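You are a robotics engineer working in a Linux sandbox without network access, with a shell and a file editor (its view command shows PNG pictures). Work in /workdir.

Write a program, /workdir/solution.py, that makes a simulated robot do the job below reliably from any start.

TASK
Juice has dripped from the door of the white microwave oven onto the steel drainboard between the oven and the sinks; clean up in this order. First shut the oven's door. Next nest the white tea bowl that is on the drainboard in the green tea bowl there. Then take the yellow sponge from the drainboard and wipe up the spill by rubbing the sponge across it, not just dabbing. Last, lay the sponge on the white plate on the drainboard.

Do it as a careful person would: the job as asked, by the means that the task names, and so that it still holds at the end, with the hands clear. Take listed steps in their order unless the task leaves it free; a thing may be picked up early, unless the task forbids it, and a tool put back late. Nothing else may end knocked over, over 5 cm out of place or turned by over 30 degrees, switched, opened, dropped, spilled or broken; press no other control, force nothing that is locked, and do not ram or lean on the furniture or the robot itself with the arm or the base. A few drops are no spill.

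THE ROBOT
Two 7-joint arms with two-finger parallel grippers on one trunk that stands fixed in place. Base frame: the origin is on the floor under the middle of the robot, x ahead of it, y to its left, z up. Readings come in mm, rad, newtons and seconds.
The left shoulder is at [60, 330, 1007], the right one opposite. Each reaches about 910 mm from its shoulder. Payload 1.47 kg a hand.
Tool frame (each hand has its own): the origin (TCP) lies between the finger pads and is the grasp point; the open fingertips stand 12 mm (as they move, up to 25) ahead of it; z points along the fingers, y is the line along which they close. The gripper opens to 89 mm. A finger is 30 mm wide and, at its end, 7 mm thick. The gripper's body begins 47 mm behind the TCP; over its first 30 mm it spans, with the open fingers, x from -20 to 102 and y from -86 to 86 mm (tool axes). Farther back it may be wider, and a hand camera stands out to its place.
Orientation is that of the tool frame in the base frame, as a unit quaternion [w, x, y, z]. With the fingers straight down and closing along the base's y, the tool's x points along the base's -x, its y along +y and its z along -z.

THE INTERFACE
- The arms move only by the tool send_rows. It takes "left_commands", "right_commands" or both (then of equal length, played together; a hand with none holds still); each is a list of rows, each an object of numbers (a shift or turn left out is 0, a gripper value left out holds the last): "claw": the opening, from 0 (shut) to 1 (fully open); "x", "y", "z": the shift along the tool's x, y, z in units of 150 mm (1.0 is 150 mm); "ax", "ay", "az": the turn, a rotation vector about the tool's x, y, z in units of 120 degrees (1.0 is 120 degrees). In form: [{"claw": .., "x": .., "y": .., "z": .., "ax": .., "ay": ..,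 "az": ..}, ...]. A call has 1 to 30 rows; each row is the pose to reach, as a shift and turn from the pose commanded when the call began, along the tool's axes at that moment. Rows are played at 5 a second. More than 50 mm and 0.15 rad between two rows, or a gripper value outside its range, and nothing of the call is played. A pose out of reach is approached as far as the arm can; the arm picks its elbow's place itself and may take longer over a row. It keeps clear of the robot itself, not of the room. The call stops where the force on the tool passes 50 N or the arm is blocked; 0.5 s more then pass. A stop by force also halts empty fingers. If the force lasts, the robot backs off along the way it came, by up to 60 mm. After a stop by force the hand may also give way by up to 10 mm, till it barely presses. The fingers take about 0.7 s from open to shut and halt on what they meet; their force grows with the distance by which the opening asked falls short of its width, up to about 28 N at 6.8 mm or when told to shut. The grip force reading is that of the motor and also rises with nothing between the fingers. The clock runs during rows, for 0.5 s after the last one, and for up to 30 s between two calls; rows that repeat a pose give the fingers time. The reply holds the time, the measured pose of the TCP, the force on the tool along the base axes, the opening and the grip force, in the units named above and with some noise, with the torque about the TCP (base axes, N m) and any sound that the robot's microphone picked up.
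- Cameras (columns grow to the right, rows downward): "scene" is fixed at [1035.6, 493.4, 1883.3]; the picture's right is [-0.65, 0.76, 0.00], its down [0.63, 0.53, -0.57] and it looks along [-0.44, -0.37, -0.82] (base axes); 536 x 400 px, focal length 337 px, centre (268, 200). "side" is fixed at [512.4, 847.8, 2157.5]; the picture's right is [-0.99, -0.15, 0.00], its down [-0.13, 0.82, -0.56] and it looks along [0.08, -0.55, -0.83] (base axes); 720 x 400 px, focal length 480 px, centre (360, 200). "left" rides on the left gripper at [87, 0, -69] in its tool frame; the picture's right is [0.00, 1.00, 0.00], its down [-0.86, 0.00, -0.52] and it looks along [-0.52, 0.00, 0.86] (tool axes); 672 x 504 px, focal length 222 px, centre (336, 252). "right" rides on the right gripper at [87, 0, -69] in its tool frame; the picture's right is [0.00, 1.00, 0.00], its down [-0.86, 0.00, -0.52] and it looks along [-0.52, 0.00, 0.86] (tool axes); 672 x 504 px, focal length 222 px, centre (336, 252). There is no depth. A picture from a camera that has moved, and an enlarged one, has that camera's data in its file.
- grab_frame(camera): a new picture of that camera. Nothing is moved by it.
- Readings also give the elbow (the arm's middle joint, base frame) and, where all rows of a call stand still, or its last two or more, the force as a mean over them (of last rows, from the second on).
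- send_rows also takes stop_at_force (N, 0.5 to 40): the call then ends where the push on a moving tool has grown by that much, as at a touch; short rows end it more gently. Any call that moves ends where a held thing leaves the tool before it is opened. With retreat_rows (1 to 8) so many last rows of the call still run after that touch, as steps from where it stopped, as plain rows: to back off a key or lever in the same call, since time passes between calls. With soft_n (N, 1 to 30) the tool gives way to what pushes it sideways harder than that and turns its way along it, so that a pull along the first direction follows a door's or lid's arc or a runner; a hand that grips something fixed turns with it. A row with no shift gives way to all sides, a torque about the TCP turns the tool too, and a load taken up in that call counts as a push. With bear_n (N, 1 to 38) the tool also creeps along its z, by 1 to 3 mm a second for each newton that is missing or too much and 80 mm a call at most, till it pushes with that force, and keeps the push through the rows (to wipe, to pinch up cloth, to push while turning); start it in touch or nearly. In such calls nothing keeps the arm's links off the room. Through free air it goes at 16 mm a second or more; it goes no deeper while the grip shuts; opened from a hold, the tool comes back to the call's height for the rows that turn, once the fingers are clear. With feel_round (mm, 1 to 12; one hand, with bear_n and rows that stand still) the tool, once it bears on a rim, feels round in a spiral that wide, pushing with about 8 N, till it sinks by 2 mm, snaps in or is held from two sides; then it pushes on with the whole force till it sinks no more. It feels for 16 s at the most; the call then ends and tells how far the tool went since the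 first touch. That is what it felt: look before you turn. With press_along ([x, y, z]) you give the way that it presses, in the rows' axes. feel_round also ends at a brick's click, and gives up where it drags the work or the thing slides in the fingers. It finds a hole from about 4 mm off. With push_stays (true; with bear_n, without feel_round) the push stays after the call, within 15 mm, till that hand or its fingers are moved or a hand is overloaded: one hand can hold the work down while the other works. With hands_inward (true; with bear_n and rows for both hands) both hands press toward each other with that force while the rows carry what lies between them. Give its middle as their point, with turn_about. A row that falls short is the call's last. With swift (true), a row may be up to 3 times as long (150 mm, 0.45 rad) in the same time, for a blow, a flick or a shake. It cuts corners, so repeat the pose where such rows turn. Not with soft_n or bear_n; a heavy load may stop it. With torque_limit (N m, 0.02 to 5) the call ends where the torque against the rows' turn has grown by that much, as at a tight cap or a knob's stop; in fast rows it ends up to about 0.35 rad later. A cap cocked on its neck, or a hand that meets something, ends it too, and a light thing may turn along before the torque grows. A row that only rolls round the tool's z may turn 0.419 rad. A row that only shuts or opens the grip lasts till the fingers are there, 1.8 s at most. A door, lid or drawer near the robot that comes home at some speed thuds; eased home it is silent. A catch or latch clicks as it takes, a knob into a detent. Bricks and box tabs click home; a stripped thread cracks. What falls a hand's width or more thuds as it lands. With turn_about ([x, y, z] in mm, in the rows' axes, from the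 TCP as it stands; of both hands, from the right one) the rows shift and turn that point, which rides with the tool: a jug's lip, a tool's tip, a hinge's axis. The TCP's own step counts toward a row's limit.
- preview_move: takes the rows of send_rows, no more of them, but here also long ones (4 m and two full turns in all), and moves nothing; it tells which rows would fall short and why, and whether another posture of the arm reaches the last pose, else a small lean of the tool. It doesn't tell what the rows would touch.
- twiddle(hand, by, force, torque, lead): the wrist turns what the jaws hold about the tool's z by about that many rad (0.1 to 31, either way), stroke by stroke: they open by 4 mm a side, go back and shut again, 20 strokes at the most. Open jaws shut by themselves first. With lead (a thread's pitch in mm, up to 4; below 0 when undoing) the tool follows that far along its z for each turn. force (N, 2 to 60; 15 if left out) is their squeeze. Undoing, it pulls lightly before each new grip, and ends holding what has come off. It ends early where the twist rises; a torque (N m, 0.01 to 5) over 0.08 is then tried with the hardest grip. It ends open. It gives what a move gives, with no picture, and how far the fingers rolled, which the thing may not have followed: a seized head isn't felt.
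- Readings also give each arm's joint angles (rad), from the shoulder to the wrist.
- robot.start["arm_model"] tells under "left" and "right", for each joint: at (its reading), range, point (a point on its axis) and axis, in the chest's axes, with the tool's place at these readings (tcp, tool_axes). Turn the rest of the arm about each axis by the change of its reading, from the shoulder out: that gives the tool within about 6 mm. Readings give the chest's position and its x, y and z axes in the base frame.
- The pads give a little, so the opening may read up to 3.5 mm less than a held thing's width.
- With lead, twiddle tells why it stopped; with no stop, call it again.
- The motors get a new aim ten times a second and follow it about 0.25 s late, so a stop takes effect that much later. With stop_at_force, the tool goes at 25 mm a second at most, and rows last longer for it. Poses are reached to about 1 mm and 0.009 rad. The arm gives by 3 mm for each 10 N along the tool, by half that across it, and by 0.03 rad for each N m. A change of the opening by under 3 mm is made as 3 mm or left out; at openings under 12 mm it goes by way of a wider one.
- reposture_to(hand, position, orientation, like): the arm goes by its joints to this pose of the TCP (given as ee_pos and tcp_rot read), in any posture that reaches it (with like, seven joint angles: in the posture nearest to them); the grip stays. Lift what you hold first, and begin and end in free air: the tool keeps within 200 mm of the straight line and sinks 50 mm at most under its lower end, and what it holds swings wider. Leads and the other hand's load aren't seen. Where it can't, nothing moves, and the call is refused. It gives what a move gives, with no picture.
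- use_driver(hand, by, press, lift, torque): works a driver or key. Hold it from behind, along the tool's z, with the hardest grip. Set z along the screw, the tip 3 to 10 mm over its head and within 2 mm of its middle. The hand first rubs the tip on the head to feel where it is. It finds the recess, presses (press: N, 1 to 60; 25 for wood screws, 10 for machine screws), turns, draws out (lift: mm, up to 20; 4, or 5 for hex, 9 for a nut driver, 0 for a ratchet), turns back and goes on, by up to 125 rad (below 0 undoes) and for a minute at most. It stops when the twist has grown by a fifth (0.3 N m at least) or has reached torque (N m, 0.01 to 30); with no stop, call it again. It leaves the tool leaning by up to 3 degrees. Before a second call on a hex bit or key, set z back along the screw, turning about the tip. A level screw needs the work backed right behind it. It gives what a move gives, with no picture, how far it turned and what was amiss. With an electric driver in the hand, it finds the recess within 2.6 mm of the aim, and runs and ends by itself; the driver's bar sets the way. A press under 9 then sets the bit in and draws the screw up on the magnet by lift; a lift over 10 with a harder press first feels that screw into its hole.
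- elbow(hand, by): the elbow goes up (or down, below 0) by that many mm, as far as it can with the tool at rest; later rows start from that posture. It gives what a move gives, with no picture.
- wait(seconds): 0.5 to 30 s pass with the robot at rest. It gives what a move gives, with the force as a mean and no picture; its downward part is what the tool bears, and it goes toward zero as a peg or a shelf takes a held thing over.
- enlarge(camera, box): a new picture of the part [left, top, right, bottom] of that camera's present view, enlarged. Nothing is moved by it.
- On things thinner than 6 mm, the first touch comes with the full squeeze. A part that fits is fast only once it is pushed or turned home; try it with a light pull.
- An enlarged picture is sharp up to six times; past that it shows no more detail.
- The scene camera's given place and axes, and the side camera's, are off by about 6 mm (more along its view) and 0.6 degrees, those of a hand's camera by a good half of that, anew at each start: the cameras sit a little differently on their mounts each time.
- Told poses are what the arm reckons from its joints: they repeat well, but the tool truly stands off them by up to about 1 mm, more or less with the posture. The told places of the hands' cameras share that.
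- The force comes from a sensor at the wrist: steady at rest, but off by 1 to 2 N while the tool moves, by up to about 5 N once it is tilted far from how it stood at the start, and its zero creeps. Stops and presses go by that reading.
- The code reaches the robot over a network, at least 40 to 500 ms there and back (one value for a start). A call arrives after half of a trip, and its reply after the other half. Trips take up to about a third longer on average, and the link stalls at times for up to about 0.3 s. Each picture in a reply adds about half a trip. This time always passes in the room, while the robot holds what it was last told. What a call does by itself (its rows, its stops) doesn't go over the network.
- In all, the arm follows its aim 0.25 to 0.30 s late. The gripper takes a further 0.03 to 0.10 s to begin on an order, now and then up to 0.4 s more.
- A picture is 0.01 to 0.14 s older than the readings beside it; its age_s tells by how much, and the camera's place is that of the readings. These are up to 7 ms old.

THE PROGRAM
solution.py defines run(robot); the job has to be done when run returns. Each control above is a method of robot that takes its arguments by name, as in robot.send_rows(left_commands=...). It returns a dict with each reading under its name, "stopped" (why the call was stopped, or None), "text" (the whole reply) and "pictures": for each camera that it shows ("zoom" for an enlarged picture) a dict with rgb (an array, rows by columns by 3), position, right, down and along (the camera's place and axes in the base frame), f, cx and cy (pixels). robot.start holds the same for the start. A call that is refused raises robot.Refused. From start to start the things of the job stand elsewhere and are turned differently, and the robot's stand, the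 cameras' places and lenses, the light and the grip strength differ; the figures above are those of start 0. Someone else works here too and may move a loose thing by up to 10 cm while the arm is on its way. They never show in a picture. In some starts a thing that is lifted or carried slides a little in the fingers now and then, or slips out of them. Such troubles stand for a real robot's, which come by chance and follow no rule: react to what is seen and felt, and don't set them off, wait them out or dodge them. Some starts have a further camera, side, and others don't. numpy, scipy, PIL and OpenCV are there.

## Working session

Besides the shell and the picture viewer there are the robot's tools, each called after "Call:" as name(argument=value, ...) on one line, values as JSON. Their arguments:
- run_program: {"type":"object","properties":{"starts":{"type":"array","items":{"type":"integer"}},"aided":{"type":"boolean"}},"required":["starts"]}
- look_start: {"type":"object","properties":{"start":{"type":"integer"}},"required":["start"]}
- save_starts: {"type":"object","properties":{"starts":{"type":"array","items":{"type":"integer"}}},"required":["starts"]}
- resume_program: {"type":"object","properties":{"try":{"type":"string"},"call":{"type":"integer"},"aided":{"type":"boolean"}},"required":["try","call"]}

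Start 0 reads:
clock: 0.0
left_ee_pos: [365.7, 140.1, 1174.2]
left_tcp_rot: [0.001, 0.002, 1.0, -0.001]
left_contact_force: [0.0, 0.0, 0.0]
left_ft_torque: [0.0, 0.0, 0.0]
left_finger_gap: 88.9
left_grasp_force: 0.0
left_joint angles: [1.182, -0.389, -0.456, 1.777, -0.169, 1.712, -2.412]
left_elbow: [56.0, 401.1, 1296.0]
right_ee_pos: [352.4, -603.6, 1176.6]
right_tcp_rot: [0.0, 0.0, 1.0, 0.0]
right_contact_force: [0.0, 0.0, 0.0]
right_ft_torque: [0.0, 0.0, 0.0]
right_finger_gap: 88.9
right_grasp_force: 0.0
right_joint angles: [-0.475, -0.204, -0.232, 1.646, -0.045, 1.695, 2.433]
right_elbow: [45.8, -337.0, 1304.2]
chest position: [0.0, -0.1, 1006.9]
chest axes: [[1.0, -0.0004, 0.0], [0.0004, 1.0, 0.0], [0.0, 0.0, 1.0]]
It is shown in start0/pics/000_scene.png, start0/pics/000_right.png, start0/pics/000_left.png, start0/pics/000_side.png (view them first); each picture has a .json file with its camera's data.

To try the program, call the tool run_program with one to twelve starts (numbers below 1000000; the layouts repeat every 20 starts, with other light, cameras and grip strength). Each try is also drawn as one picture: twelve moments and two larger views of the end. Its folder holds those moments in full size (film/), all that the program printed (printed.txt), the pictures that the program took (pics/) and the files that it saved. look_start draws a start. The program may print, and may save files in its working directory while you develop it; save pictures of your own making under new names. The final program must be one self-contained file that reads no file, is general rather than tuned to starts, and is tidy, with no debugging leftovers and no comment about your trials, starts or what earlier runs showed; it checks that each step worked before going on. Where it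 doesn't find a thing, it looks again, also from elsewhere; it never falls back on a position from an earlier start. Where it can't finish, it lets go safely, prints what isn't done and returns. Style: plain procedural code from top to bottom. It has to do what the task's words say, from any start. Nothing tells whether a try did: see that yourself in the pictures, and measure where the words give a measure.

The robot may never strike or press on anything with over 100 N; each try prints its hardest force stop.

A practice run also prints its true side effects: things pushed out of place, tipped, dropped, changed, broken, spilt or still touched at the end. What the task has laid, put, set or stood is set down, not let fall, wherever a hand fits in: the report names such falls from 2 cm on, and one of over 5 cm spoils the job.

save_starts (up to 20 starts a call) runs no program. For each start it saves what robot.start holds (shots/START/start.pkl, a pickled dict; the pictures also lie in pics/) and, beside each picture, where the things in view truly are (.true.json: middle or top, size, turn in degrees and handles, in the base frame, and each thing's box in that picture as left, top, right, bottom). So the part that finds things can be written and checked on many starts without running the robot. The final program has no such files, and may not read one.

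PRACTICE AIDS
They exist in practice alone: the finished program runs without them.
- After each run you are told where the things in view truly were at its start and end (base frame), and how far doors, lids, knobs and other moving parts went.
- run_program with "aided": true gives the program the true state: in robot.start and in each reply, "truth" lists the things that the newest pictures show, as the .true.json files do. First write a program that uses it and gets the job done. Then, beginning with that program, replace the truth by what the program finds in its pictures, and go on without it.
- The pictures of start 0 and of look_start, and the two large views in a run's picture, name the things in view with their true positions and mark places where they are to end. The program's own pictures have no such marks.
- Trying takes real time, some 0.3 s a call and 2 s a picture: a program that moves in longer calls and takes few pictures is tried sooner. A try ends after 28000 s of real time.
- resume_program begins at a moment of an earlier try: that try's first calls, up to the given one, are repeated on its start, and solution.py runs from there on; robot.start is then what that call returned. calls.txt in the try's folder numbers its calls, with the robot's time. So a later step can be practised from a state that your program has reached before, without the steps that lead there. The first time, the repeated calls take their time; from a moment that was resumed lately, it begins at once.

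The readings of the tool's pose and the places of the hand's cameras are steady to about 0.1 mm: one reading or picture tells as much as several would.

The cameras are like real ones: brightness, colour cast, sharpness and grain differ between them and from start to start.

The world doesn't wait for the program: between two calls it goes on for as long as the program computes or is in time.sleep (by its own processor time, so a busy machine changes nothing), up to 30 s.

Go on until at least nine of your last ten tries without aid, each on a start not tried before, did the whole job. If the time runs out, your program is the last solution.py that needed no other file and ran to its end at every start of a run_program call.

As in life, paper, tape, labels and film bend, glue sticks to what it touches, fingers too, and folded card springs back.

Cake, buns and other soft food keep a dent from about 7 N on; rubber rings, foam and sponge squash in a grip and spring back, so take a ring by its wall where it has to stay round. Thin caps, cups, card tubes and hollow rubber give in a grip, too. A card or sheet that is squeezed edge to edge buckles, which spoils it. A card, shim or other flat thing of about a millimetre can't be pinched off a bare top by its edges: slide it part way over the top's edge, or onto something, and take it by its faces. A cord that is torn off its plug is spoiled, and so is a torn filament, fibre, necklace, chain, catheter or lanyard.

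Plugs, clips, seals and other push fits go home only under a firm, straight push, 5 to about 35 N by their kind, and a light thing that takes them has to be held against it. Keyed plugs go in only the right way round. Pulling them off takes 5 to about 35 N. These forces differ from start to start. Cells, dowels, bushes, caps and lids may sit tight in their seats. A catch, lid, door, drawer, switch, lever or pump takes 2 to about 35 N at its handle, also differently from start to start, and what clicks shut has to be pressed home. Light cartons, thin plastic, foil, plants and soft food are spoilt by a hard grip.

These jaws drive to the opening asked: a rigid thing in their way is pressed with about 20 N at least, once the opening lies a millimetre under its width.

```bash
cd /workdir; ls -laR . | head -50; cat start0/pics/*.json; nproc; free -g; python3 -c "import cv2, scipy, numpy; print(cv2.__version__, scipy.__version__, numpy.__version__)"; python3 --version; pip list 2>/dev/null
```

```text
.:
total 16
drwxr-xr-x  4 agent agent 4096 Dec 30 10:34 .
drwxr-xr-x 22 root  root  4096 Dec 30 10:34 ..
drwxr-xr-x  2 agent agent 4096 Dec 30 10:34 pics
drwxr-xr-x  3 agent agent 4096 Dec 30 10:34 start0

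./pics:
total 8
drwxr-xr-x 2 agent agent 4096 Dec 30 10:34 .
drwxr-xr-x 4 agent agent 4096 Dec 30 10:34 ..

./start0:
total 12
drwxr-xr-x 3 agent agent 4096 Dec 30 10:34 .
drwxr-xr-x 4 agent agent 4096 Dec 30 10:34 ..
drwxr-xr-x 2 agent agent 4096 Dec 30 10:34 pics

./start0/pics:
total 1672
drwxr-xr-x 2 agent agent   4096 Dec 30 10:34 .
drwxr-xr-x 3 agent agent   4096 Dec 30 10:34 ..
-rw-r--r-- 1 agent agent    195 Jan  1  1970 000_left.json
-rw-r--r-- 1 agent agent 441441 Jan  1  1970 000_left.png
-rw-r--r-- 1 agent agent    193 Jan  1  1970 000_right.json
-rw-r--r-- 1 agent agent 426684 Jan  1  1970 000_right.png
-rw-r--r-- 1 agent agent    197 Jan  1  1970 000_scene.json
-rw-r--r-- 1 agent agent 374359 Jan  1  1970 000_scene.png
-rw-r--r-- 1 agent agent    196 Jan  1  1970 000_side.json
-rw-r--r-- 1 agent agent 434262 Jan  1  1970 000_side.png
{"position": [278.8, 141.3, 1243.0], "right": [0.0024, 1.0, -0.0016], "down": [0.8556, -0.0012, 0.5176], "along": [0.5176, -0.0026, -0.8556], "f": 222.2, "cx": 336.0, "cy": 252.0, "age_s": 0.031}{"position": [265.4, -603.8, 1244.5], "right": [-0.0012, 1.0, 0.001], "down": [0.8558, 0.0004, 0.5173], "along": [0.5173, 0.0015, -0.8558], "f": 222.2, "cx": 336.0, "cy": 252.0, "age_s": 0.045}{"position": [1035.6, 493.4, 1883.3], "right": [-0.6472, 0.7624, 0.0], "down": [0.6257, 0.5311, -0.5713], "along": [-0.4356, -0.3697, -0.8207], "f": 336.8, "cx": 268.0, "cy": 200.0, "age_s": 0.087}{"position": [512.4, 847.8, 2157.5], "right": [-0.9882, -0.1529, 0.0], "down": [-0.1272, 0.822, -0.5551], "along": [0.0849, -0.5486, -0.8318], "f": 479.8, "cx": 360.0, "cy": 200.0, "age_s": 0.044}2
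               total        used        free      shared  buff/cache   available
Mem:               3           0           3           0           0           3
Swap:              0           0           0
4.12.0 1.16.1 2.3.5
Python 3.13.15
```

View /workdir/start0/pics/000_scene.png

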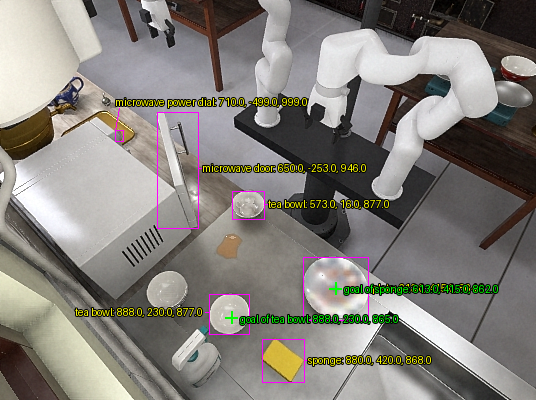

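View /workdir/start0/pics/000_side.png

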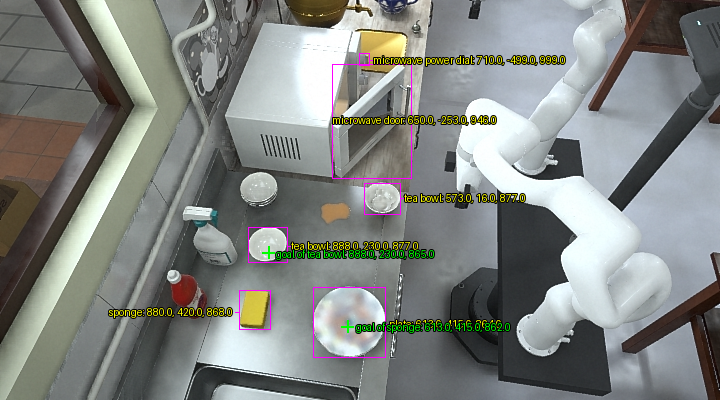

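View /workdir/start0/pics/000_left.png

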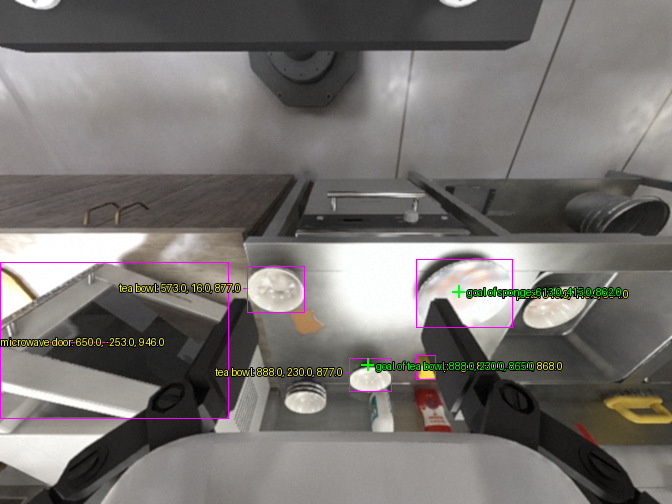

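View /workdir/start0/pics/000_right.png

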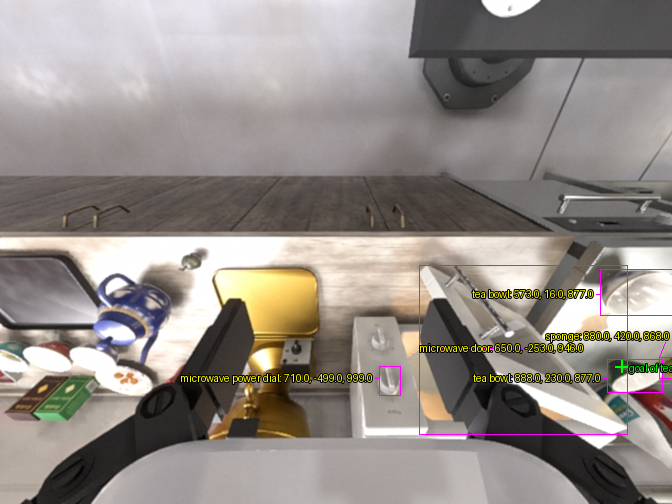

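Call:
save_starts(starts=[0,1,2,3,4,5,6,7,8,9,10,11,12,13,14,15,16,17,18,19])

```text
shots/0: start.pkl, pics/000_scene.true.json, pics/000_right.true.json, pics/000_left.true.json, pics/000_side.true.json
shots/1: start.pkl, pics/000_scene.true.json, pics/000_right.true.json, pics/000_left.true.json, pics/000_side.true.json
shots/2: start.pkl, pics/000_scene.true.json, pics/000_right.true.json, pics/000_left.true.json, pics/000_side.true.json
shots/3: start.pkl, pics/000_scene.true.json, pics/000_right.true.json, pics/000_left.true.json, pics/000_side.true.json
shots/4: start.pkl, pics/000_scene.true.json, pics/000_right.true.json, pics/000_left.true.json, pics/000_side.true.json
shots/5: start.pkl, pics/000_scene.true.json, pics/000_right.true.json, pics/000_left.true.json, pics/000_side.true.json
shots/6: start.pkl, pics/000_scene.true.json, pics/000_right.true.json, pics/000_left.true.json, pics/000_side.true.json
shots/7: start.pkl, pics/000_scene.true.json, pics/000_right.true.json, pics/000_left.true.json, pics/000_side.true.json
shots/8: start.pkl, pics/000_scene.true.json, pics/000_right.true.json, pics/000_left.true.json, pics/000_side.true.json
shots/9: start.pkl, pics/000_scene.true.json, pics/000_right.true.json, pics/000_left.true.json, pics/000_side.true.json
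shots/10: start.pkl, pics/000_scene.true.json, pics/000_right.true.json, pics/000_left.true.json, pics/000_side.true.json
shots/11: start.pkl, pics/000_scene.true.json, pics/000_right.true.json, pics/000_left.true.json, pics/000_side.true.json
shots/12: start.pkl, pics/000_scene.true.json, pics/000_right.true.json, pics/000_left.true.json, pics/000_side.true.json
shots/13: start.pkl, pics/000_scene.true.json, pics/000_right.true.json, pics/000_left.true.json, pics/000_side.true.json
shots/14: start.pkl, pics/000_scene.true.json, pics/000_right.true.json, pics/000_left.true.json, pics/000_side.true.json
shots/15: start.pkl, pics/000_scene.true.json, pics/000_right.true.json, pics/000_left.true.json, pics/000_side.true.json
shots/16: start.pkl, pics/000_scene.true.json, pics/000_right.true.json, pics/000_left.true.json, pics/000_side.true.json
shots/17: start.pkl, pics/000_scene.true.json, pics/000_right.true.json, pics/000_left.true.json, pics/000_side.true.json
shots/18: start.pkl, pics/000_scene.true.json, pics/000_right.true.json, pics/000_left.true.json, pics/000_side.true.json
shots/19: start.pkl, pics/000_scene.true.json, pics/000_right.true.json, pics/000_left.true.json, pics/000_side.true.json
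```

```bash
cd /workdir; ls shots/0 shots/0/pics; cat shots/0/pics/000_scene.true.json; echo; python3 -c "
import pickle
s=pickle.load(open('shots/0/start.pkl','rb'))
for k,v in s.items():
    if k=='pictures':
        for c,p in v.items(): print(c,{a:(b.shape if a=='rgb' else b) for a,b in p.items()})
    else: print(k,repr(v))
"
```

```text
shots/0:
pics
start.pkl

shots/0/pics:
000_left.json
000_left.png
000_left.true.json
000_right.json
000_right.png
000_right.true.json
000_scene.json
000_scene.png
000_scene.true.json
000_side.json
000_side.png
000_side.true.json
{"time_s": 0.0, "things": [{"name": "microwave door", "centre": [650.0, -253.0, 946.0], "handles": [[532.0, -353.0, 946.0]], "moves": "turns", "axis": [0.0, 0.0, -1.0], "pivot": [724.0, -97.0, 940.0], "now": 30.0, "shut_open": [0.0, 100.0], "box": [157, 112, 198, 228]}, {"name": "tea bowl", "centre": [573.0, 16.0, 877.0], "size": [114.0, 108.0, 53.0], "yaw": -82.0, "tilt": 0, "foot_top_z": [850.0, 903.0], "box": [232, 191, 264, 219]}, {"name": "tea bowl", "centre": [888.0, 230.0, 877.0], "size": [114.0, 108.0, 53.0], "yaw": 106.0, "tilt": 0, "foot_top_z": [850.0, 903.0], "box": [209, 294, 249, 334]}, {"name": "sponge", "centre": [880.0, 420.0, 868.0], "corners": [[853.0, 370.0, 872.0], [914.0, 374.0, 875.0], [907.0, 470.0, 872.0], [846.0, 465.0, 875.0]], "top_z": 885.0, "box": [262, 339, 304, 382]}, {"name": "plate", "centre": [613.0, 415.0, 864.0], "size": [200.0, 190.0, 29.0], "yaw": -99.0, "tilt": 0, "foot_top_z": [850.0, 879.0], "box": [303, 257, 368, 320]}, {"name": "microwave power dial", "centre": [710.0, -499.0, 999.0], "handles": [[710.0, -499.0, 999.0]], "moves": "turns", "axis": [1.0, 0.0, 0.0], "pivot": [724.0, -499.0, 999.0], "now": 180.0, "shut_open": [0.0, 180.0], "box": [115, 130, 123, 141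]}]}
stopped None
text 'clock: 0.0\nleft_ee_pos: [365.7, 140.1, 1174.2]\nleft_tcp_rot: [0.001, 0.002, 1.0, -0.001]\nleft_contact_force: [0.0, 0.0, 0.0]\nleft_ft_torque: [0.0, 0.0, 0.0]\nleft_finger_gap: 88.9\nleft_grasp_force: 0.0\nleft_joint angles: [1.182, -0.389, -0.456, 1.777, -0.169, 1.712, -2.412]\nleft_elbow: [56.0, 401.1, 1296.0]\nright_ee_pos: [352.4, -603.6, 1176.6]\nright_tcp_rot: [0.0, 0.0, 1.0, 0.0]\nright_contact_force: [0.0, 0.0, 0.0]\nright_ft_torque: [0.0, 0.0, 0.0]\nright_finger_gap: 88.9\nright_grasp_force: 0.0\nright_joint angles: [-0.475, -0.204, -0.232, 1.646, -0.045, 1.695, 2.433]\nright_elbow: [45.8, -337.0, 1304.2]\nchest position: [0.0, -0.1, 1006.9]\nchest axes: [[1.0, -0.0004, 0.0], [0.0004, 1.0, 0.0], [0.0, 0.0, 1.0]]'
clock 0.0
left_ee_pos [365.7, 140.1, 1174.2]
left_tcp_rot [0.001, 0.002, 1.0, -0.001]
left_contact_force [0.0, 0.0, 0.0]
left_ft_torque [0.0, 0.0, 0.0]
left_finger_gap 88.9
left_grasp_force 0.0
left_joint angles [1.182, -0.389, -0.456, 1.777, -0.169, 1.712, -2.412]
left_elbow [56.0, 401.1, 1296.0]
right_ee_pos [352.4, -603.6, 1176.6]
right_tcp_rot [0.0, 0.0, 1.0, 0.0]
right_contact_force [0.0, 0.0, 0.0]
right_ft_torque [0.0, 0.0, 0.0]
right_finger_gap 88.9
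right_grasp_force 0.0
right_joint angles [-0.475, -0.204, -0.232, 1.646, -0.045, 1.695, 2.433]
right_elbow [45.8, -337.0, 1304.2]
chest position [0.0, -0.1, 1006.9]
chest axes [[1.0, -0.0004, 0.0], [0.0004, 1.0, 0.0], [0.0, 0.0, 1.0]]
scene {'position': array([1035.6,  493.4, 1883.3]), 'right': array([-0.6472,  0.7624,  0.    ]), 'down': array([ 0.6257,  0.5311, -0.5713]), 'along': array([-0.4356, -0.3697, -0.8207]), 'f': 336.8, 'cx': 268.0, 'cy': 200.0, 'age_s': 0.087, 'rgb': (400, 536, 3)}
right {'position': array([ 265.4, -603.8, 1244.5]), 'right': array([-0.0012,  1.    ,  0.001 ]), 'down': array([8.558e-01, 4.000e-04, 5.173e-01]), 'along': array([ 0.5173,  0.0015, -0.8558]), 'f': 222.2, 'cx': 336.0, 'cy': 252.0, 'age_s': 0.045, 'rgb': (504, 672, 3)}
left {'position': array([ 278.8,  141.3, 1243. ]), 'right': array([ 0.0024,  1.    , -0.0016]), 'down': array([ 0.8556, -0.0012,  0.5176]), 'along': array([ 0.5176, -0.0026, -0.8556]), 'f': 222.2, 'cx': 336.0, 'cy': 252.0, 'age_s': 0.031, 'rgb': (504, 672, 3)}
side {'position': array([ 512.4,  847.8, 2157.5]), 'right': array([-0.9882, -0.1529,  0.    ]), 'down': array([-0.1272,  0.822 , -0.5551]), 'along': array([ 0.0849, -0.5486, -0.8318]), 'f': 479.8, 'cx': 360.0, 'cy': 200.0, 'age_s': 0.044, 'rgb': (400, 720, 3)}
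arm_model {'left': {'at': [1.18211, -0.38868, -0.45553, 1.77692, -0.16895, 1.71287, -2.41222], 'range': [[-3.05433, 3.05433], [-2.02458, 2.05949], [-3.05433, 3.05433], [-0.05236, 3.15905], [-3.05433, 3.05433], [-1.65806, 3.10669], [-3.05433, 3.05433]], 'point': [[60.0, 330.0, 0.0], [60.0, 330.0, 0.0], [17.9, 432.7, 271.2], [55.8, 401.1, 289.0], [308.5, 191.6, 413.8], [308.5, 191.6, 413.8], [365.2, 140.7, 317.0]], 'axis': [[0.0, 0.0, -1.0], [0.9254, 0.379, 0.0], [0.1436, -0.3506, -0.9254], [0.6768, 0.7171, -0.1667], [-0.7361, 0.6614, -0.1437], [0.6684, 0.7438, -0.0002], [-0.0014, 0.0016, 1.0]], 'slides': [False, False, False, False, False, False, False], 'tcp': [365.4, 140.4, 167.2], 'tool_axes': [[-1.0, 0.0026, -0.0014], [0.0026, 1.0, -0.0016], [0.0014, -0.0016, -1.0]]}, 'right': {'at': [-0.47473, -0.20403, -0.23283, 1.64567, -0.04625, 1.69454, 2.43229], 'range': [[-3.05433, 3.05433], [-2.02458, 2.05949], [-3.05433, 3.05433], [-0.05236, 3.15905], [-3.05433, 3.05433], [-1.65806, 3.10669], [-3.05433, 3.05433]], 'point': [[60.0, -330.0, 0.0], [60.0, -330.0, 0.0], [7.2, -302.9, 286.9], [46.1, -336.5, 297.3], [294.5, -554.3, 416.4], [294.5, -554.3, 416.4], [352.3, -603.7, 319.4]], 'axis': [[0.0, 0.0, 1.0], [0.4571, 0.8894, 0.0], [-0.1803, 0.0927, 0.9792], [0.6457, 0.7621, 0.0468], [0.7534, -0.6459, 0.1235], [0.6508, 0.7593, 0.001], [0.0007, 0.0007, -1.0]], 'slides': [False, False, False, False, False, False, False], 'tcp': [352.4, -603.6, 169.6], 'tool_axes': [[-1.0, -0.0008, -0.0007], [-0.0008, 1.0, 0.0007], [0.0007, 0.0007, -1.0]]}}
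```

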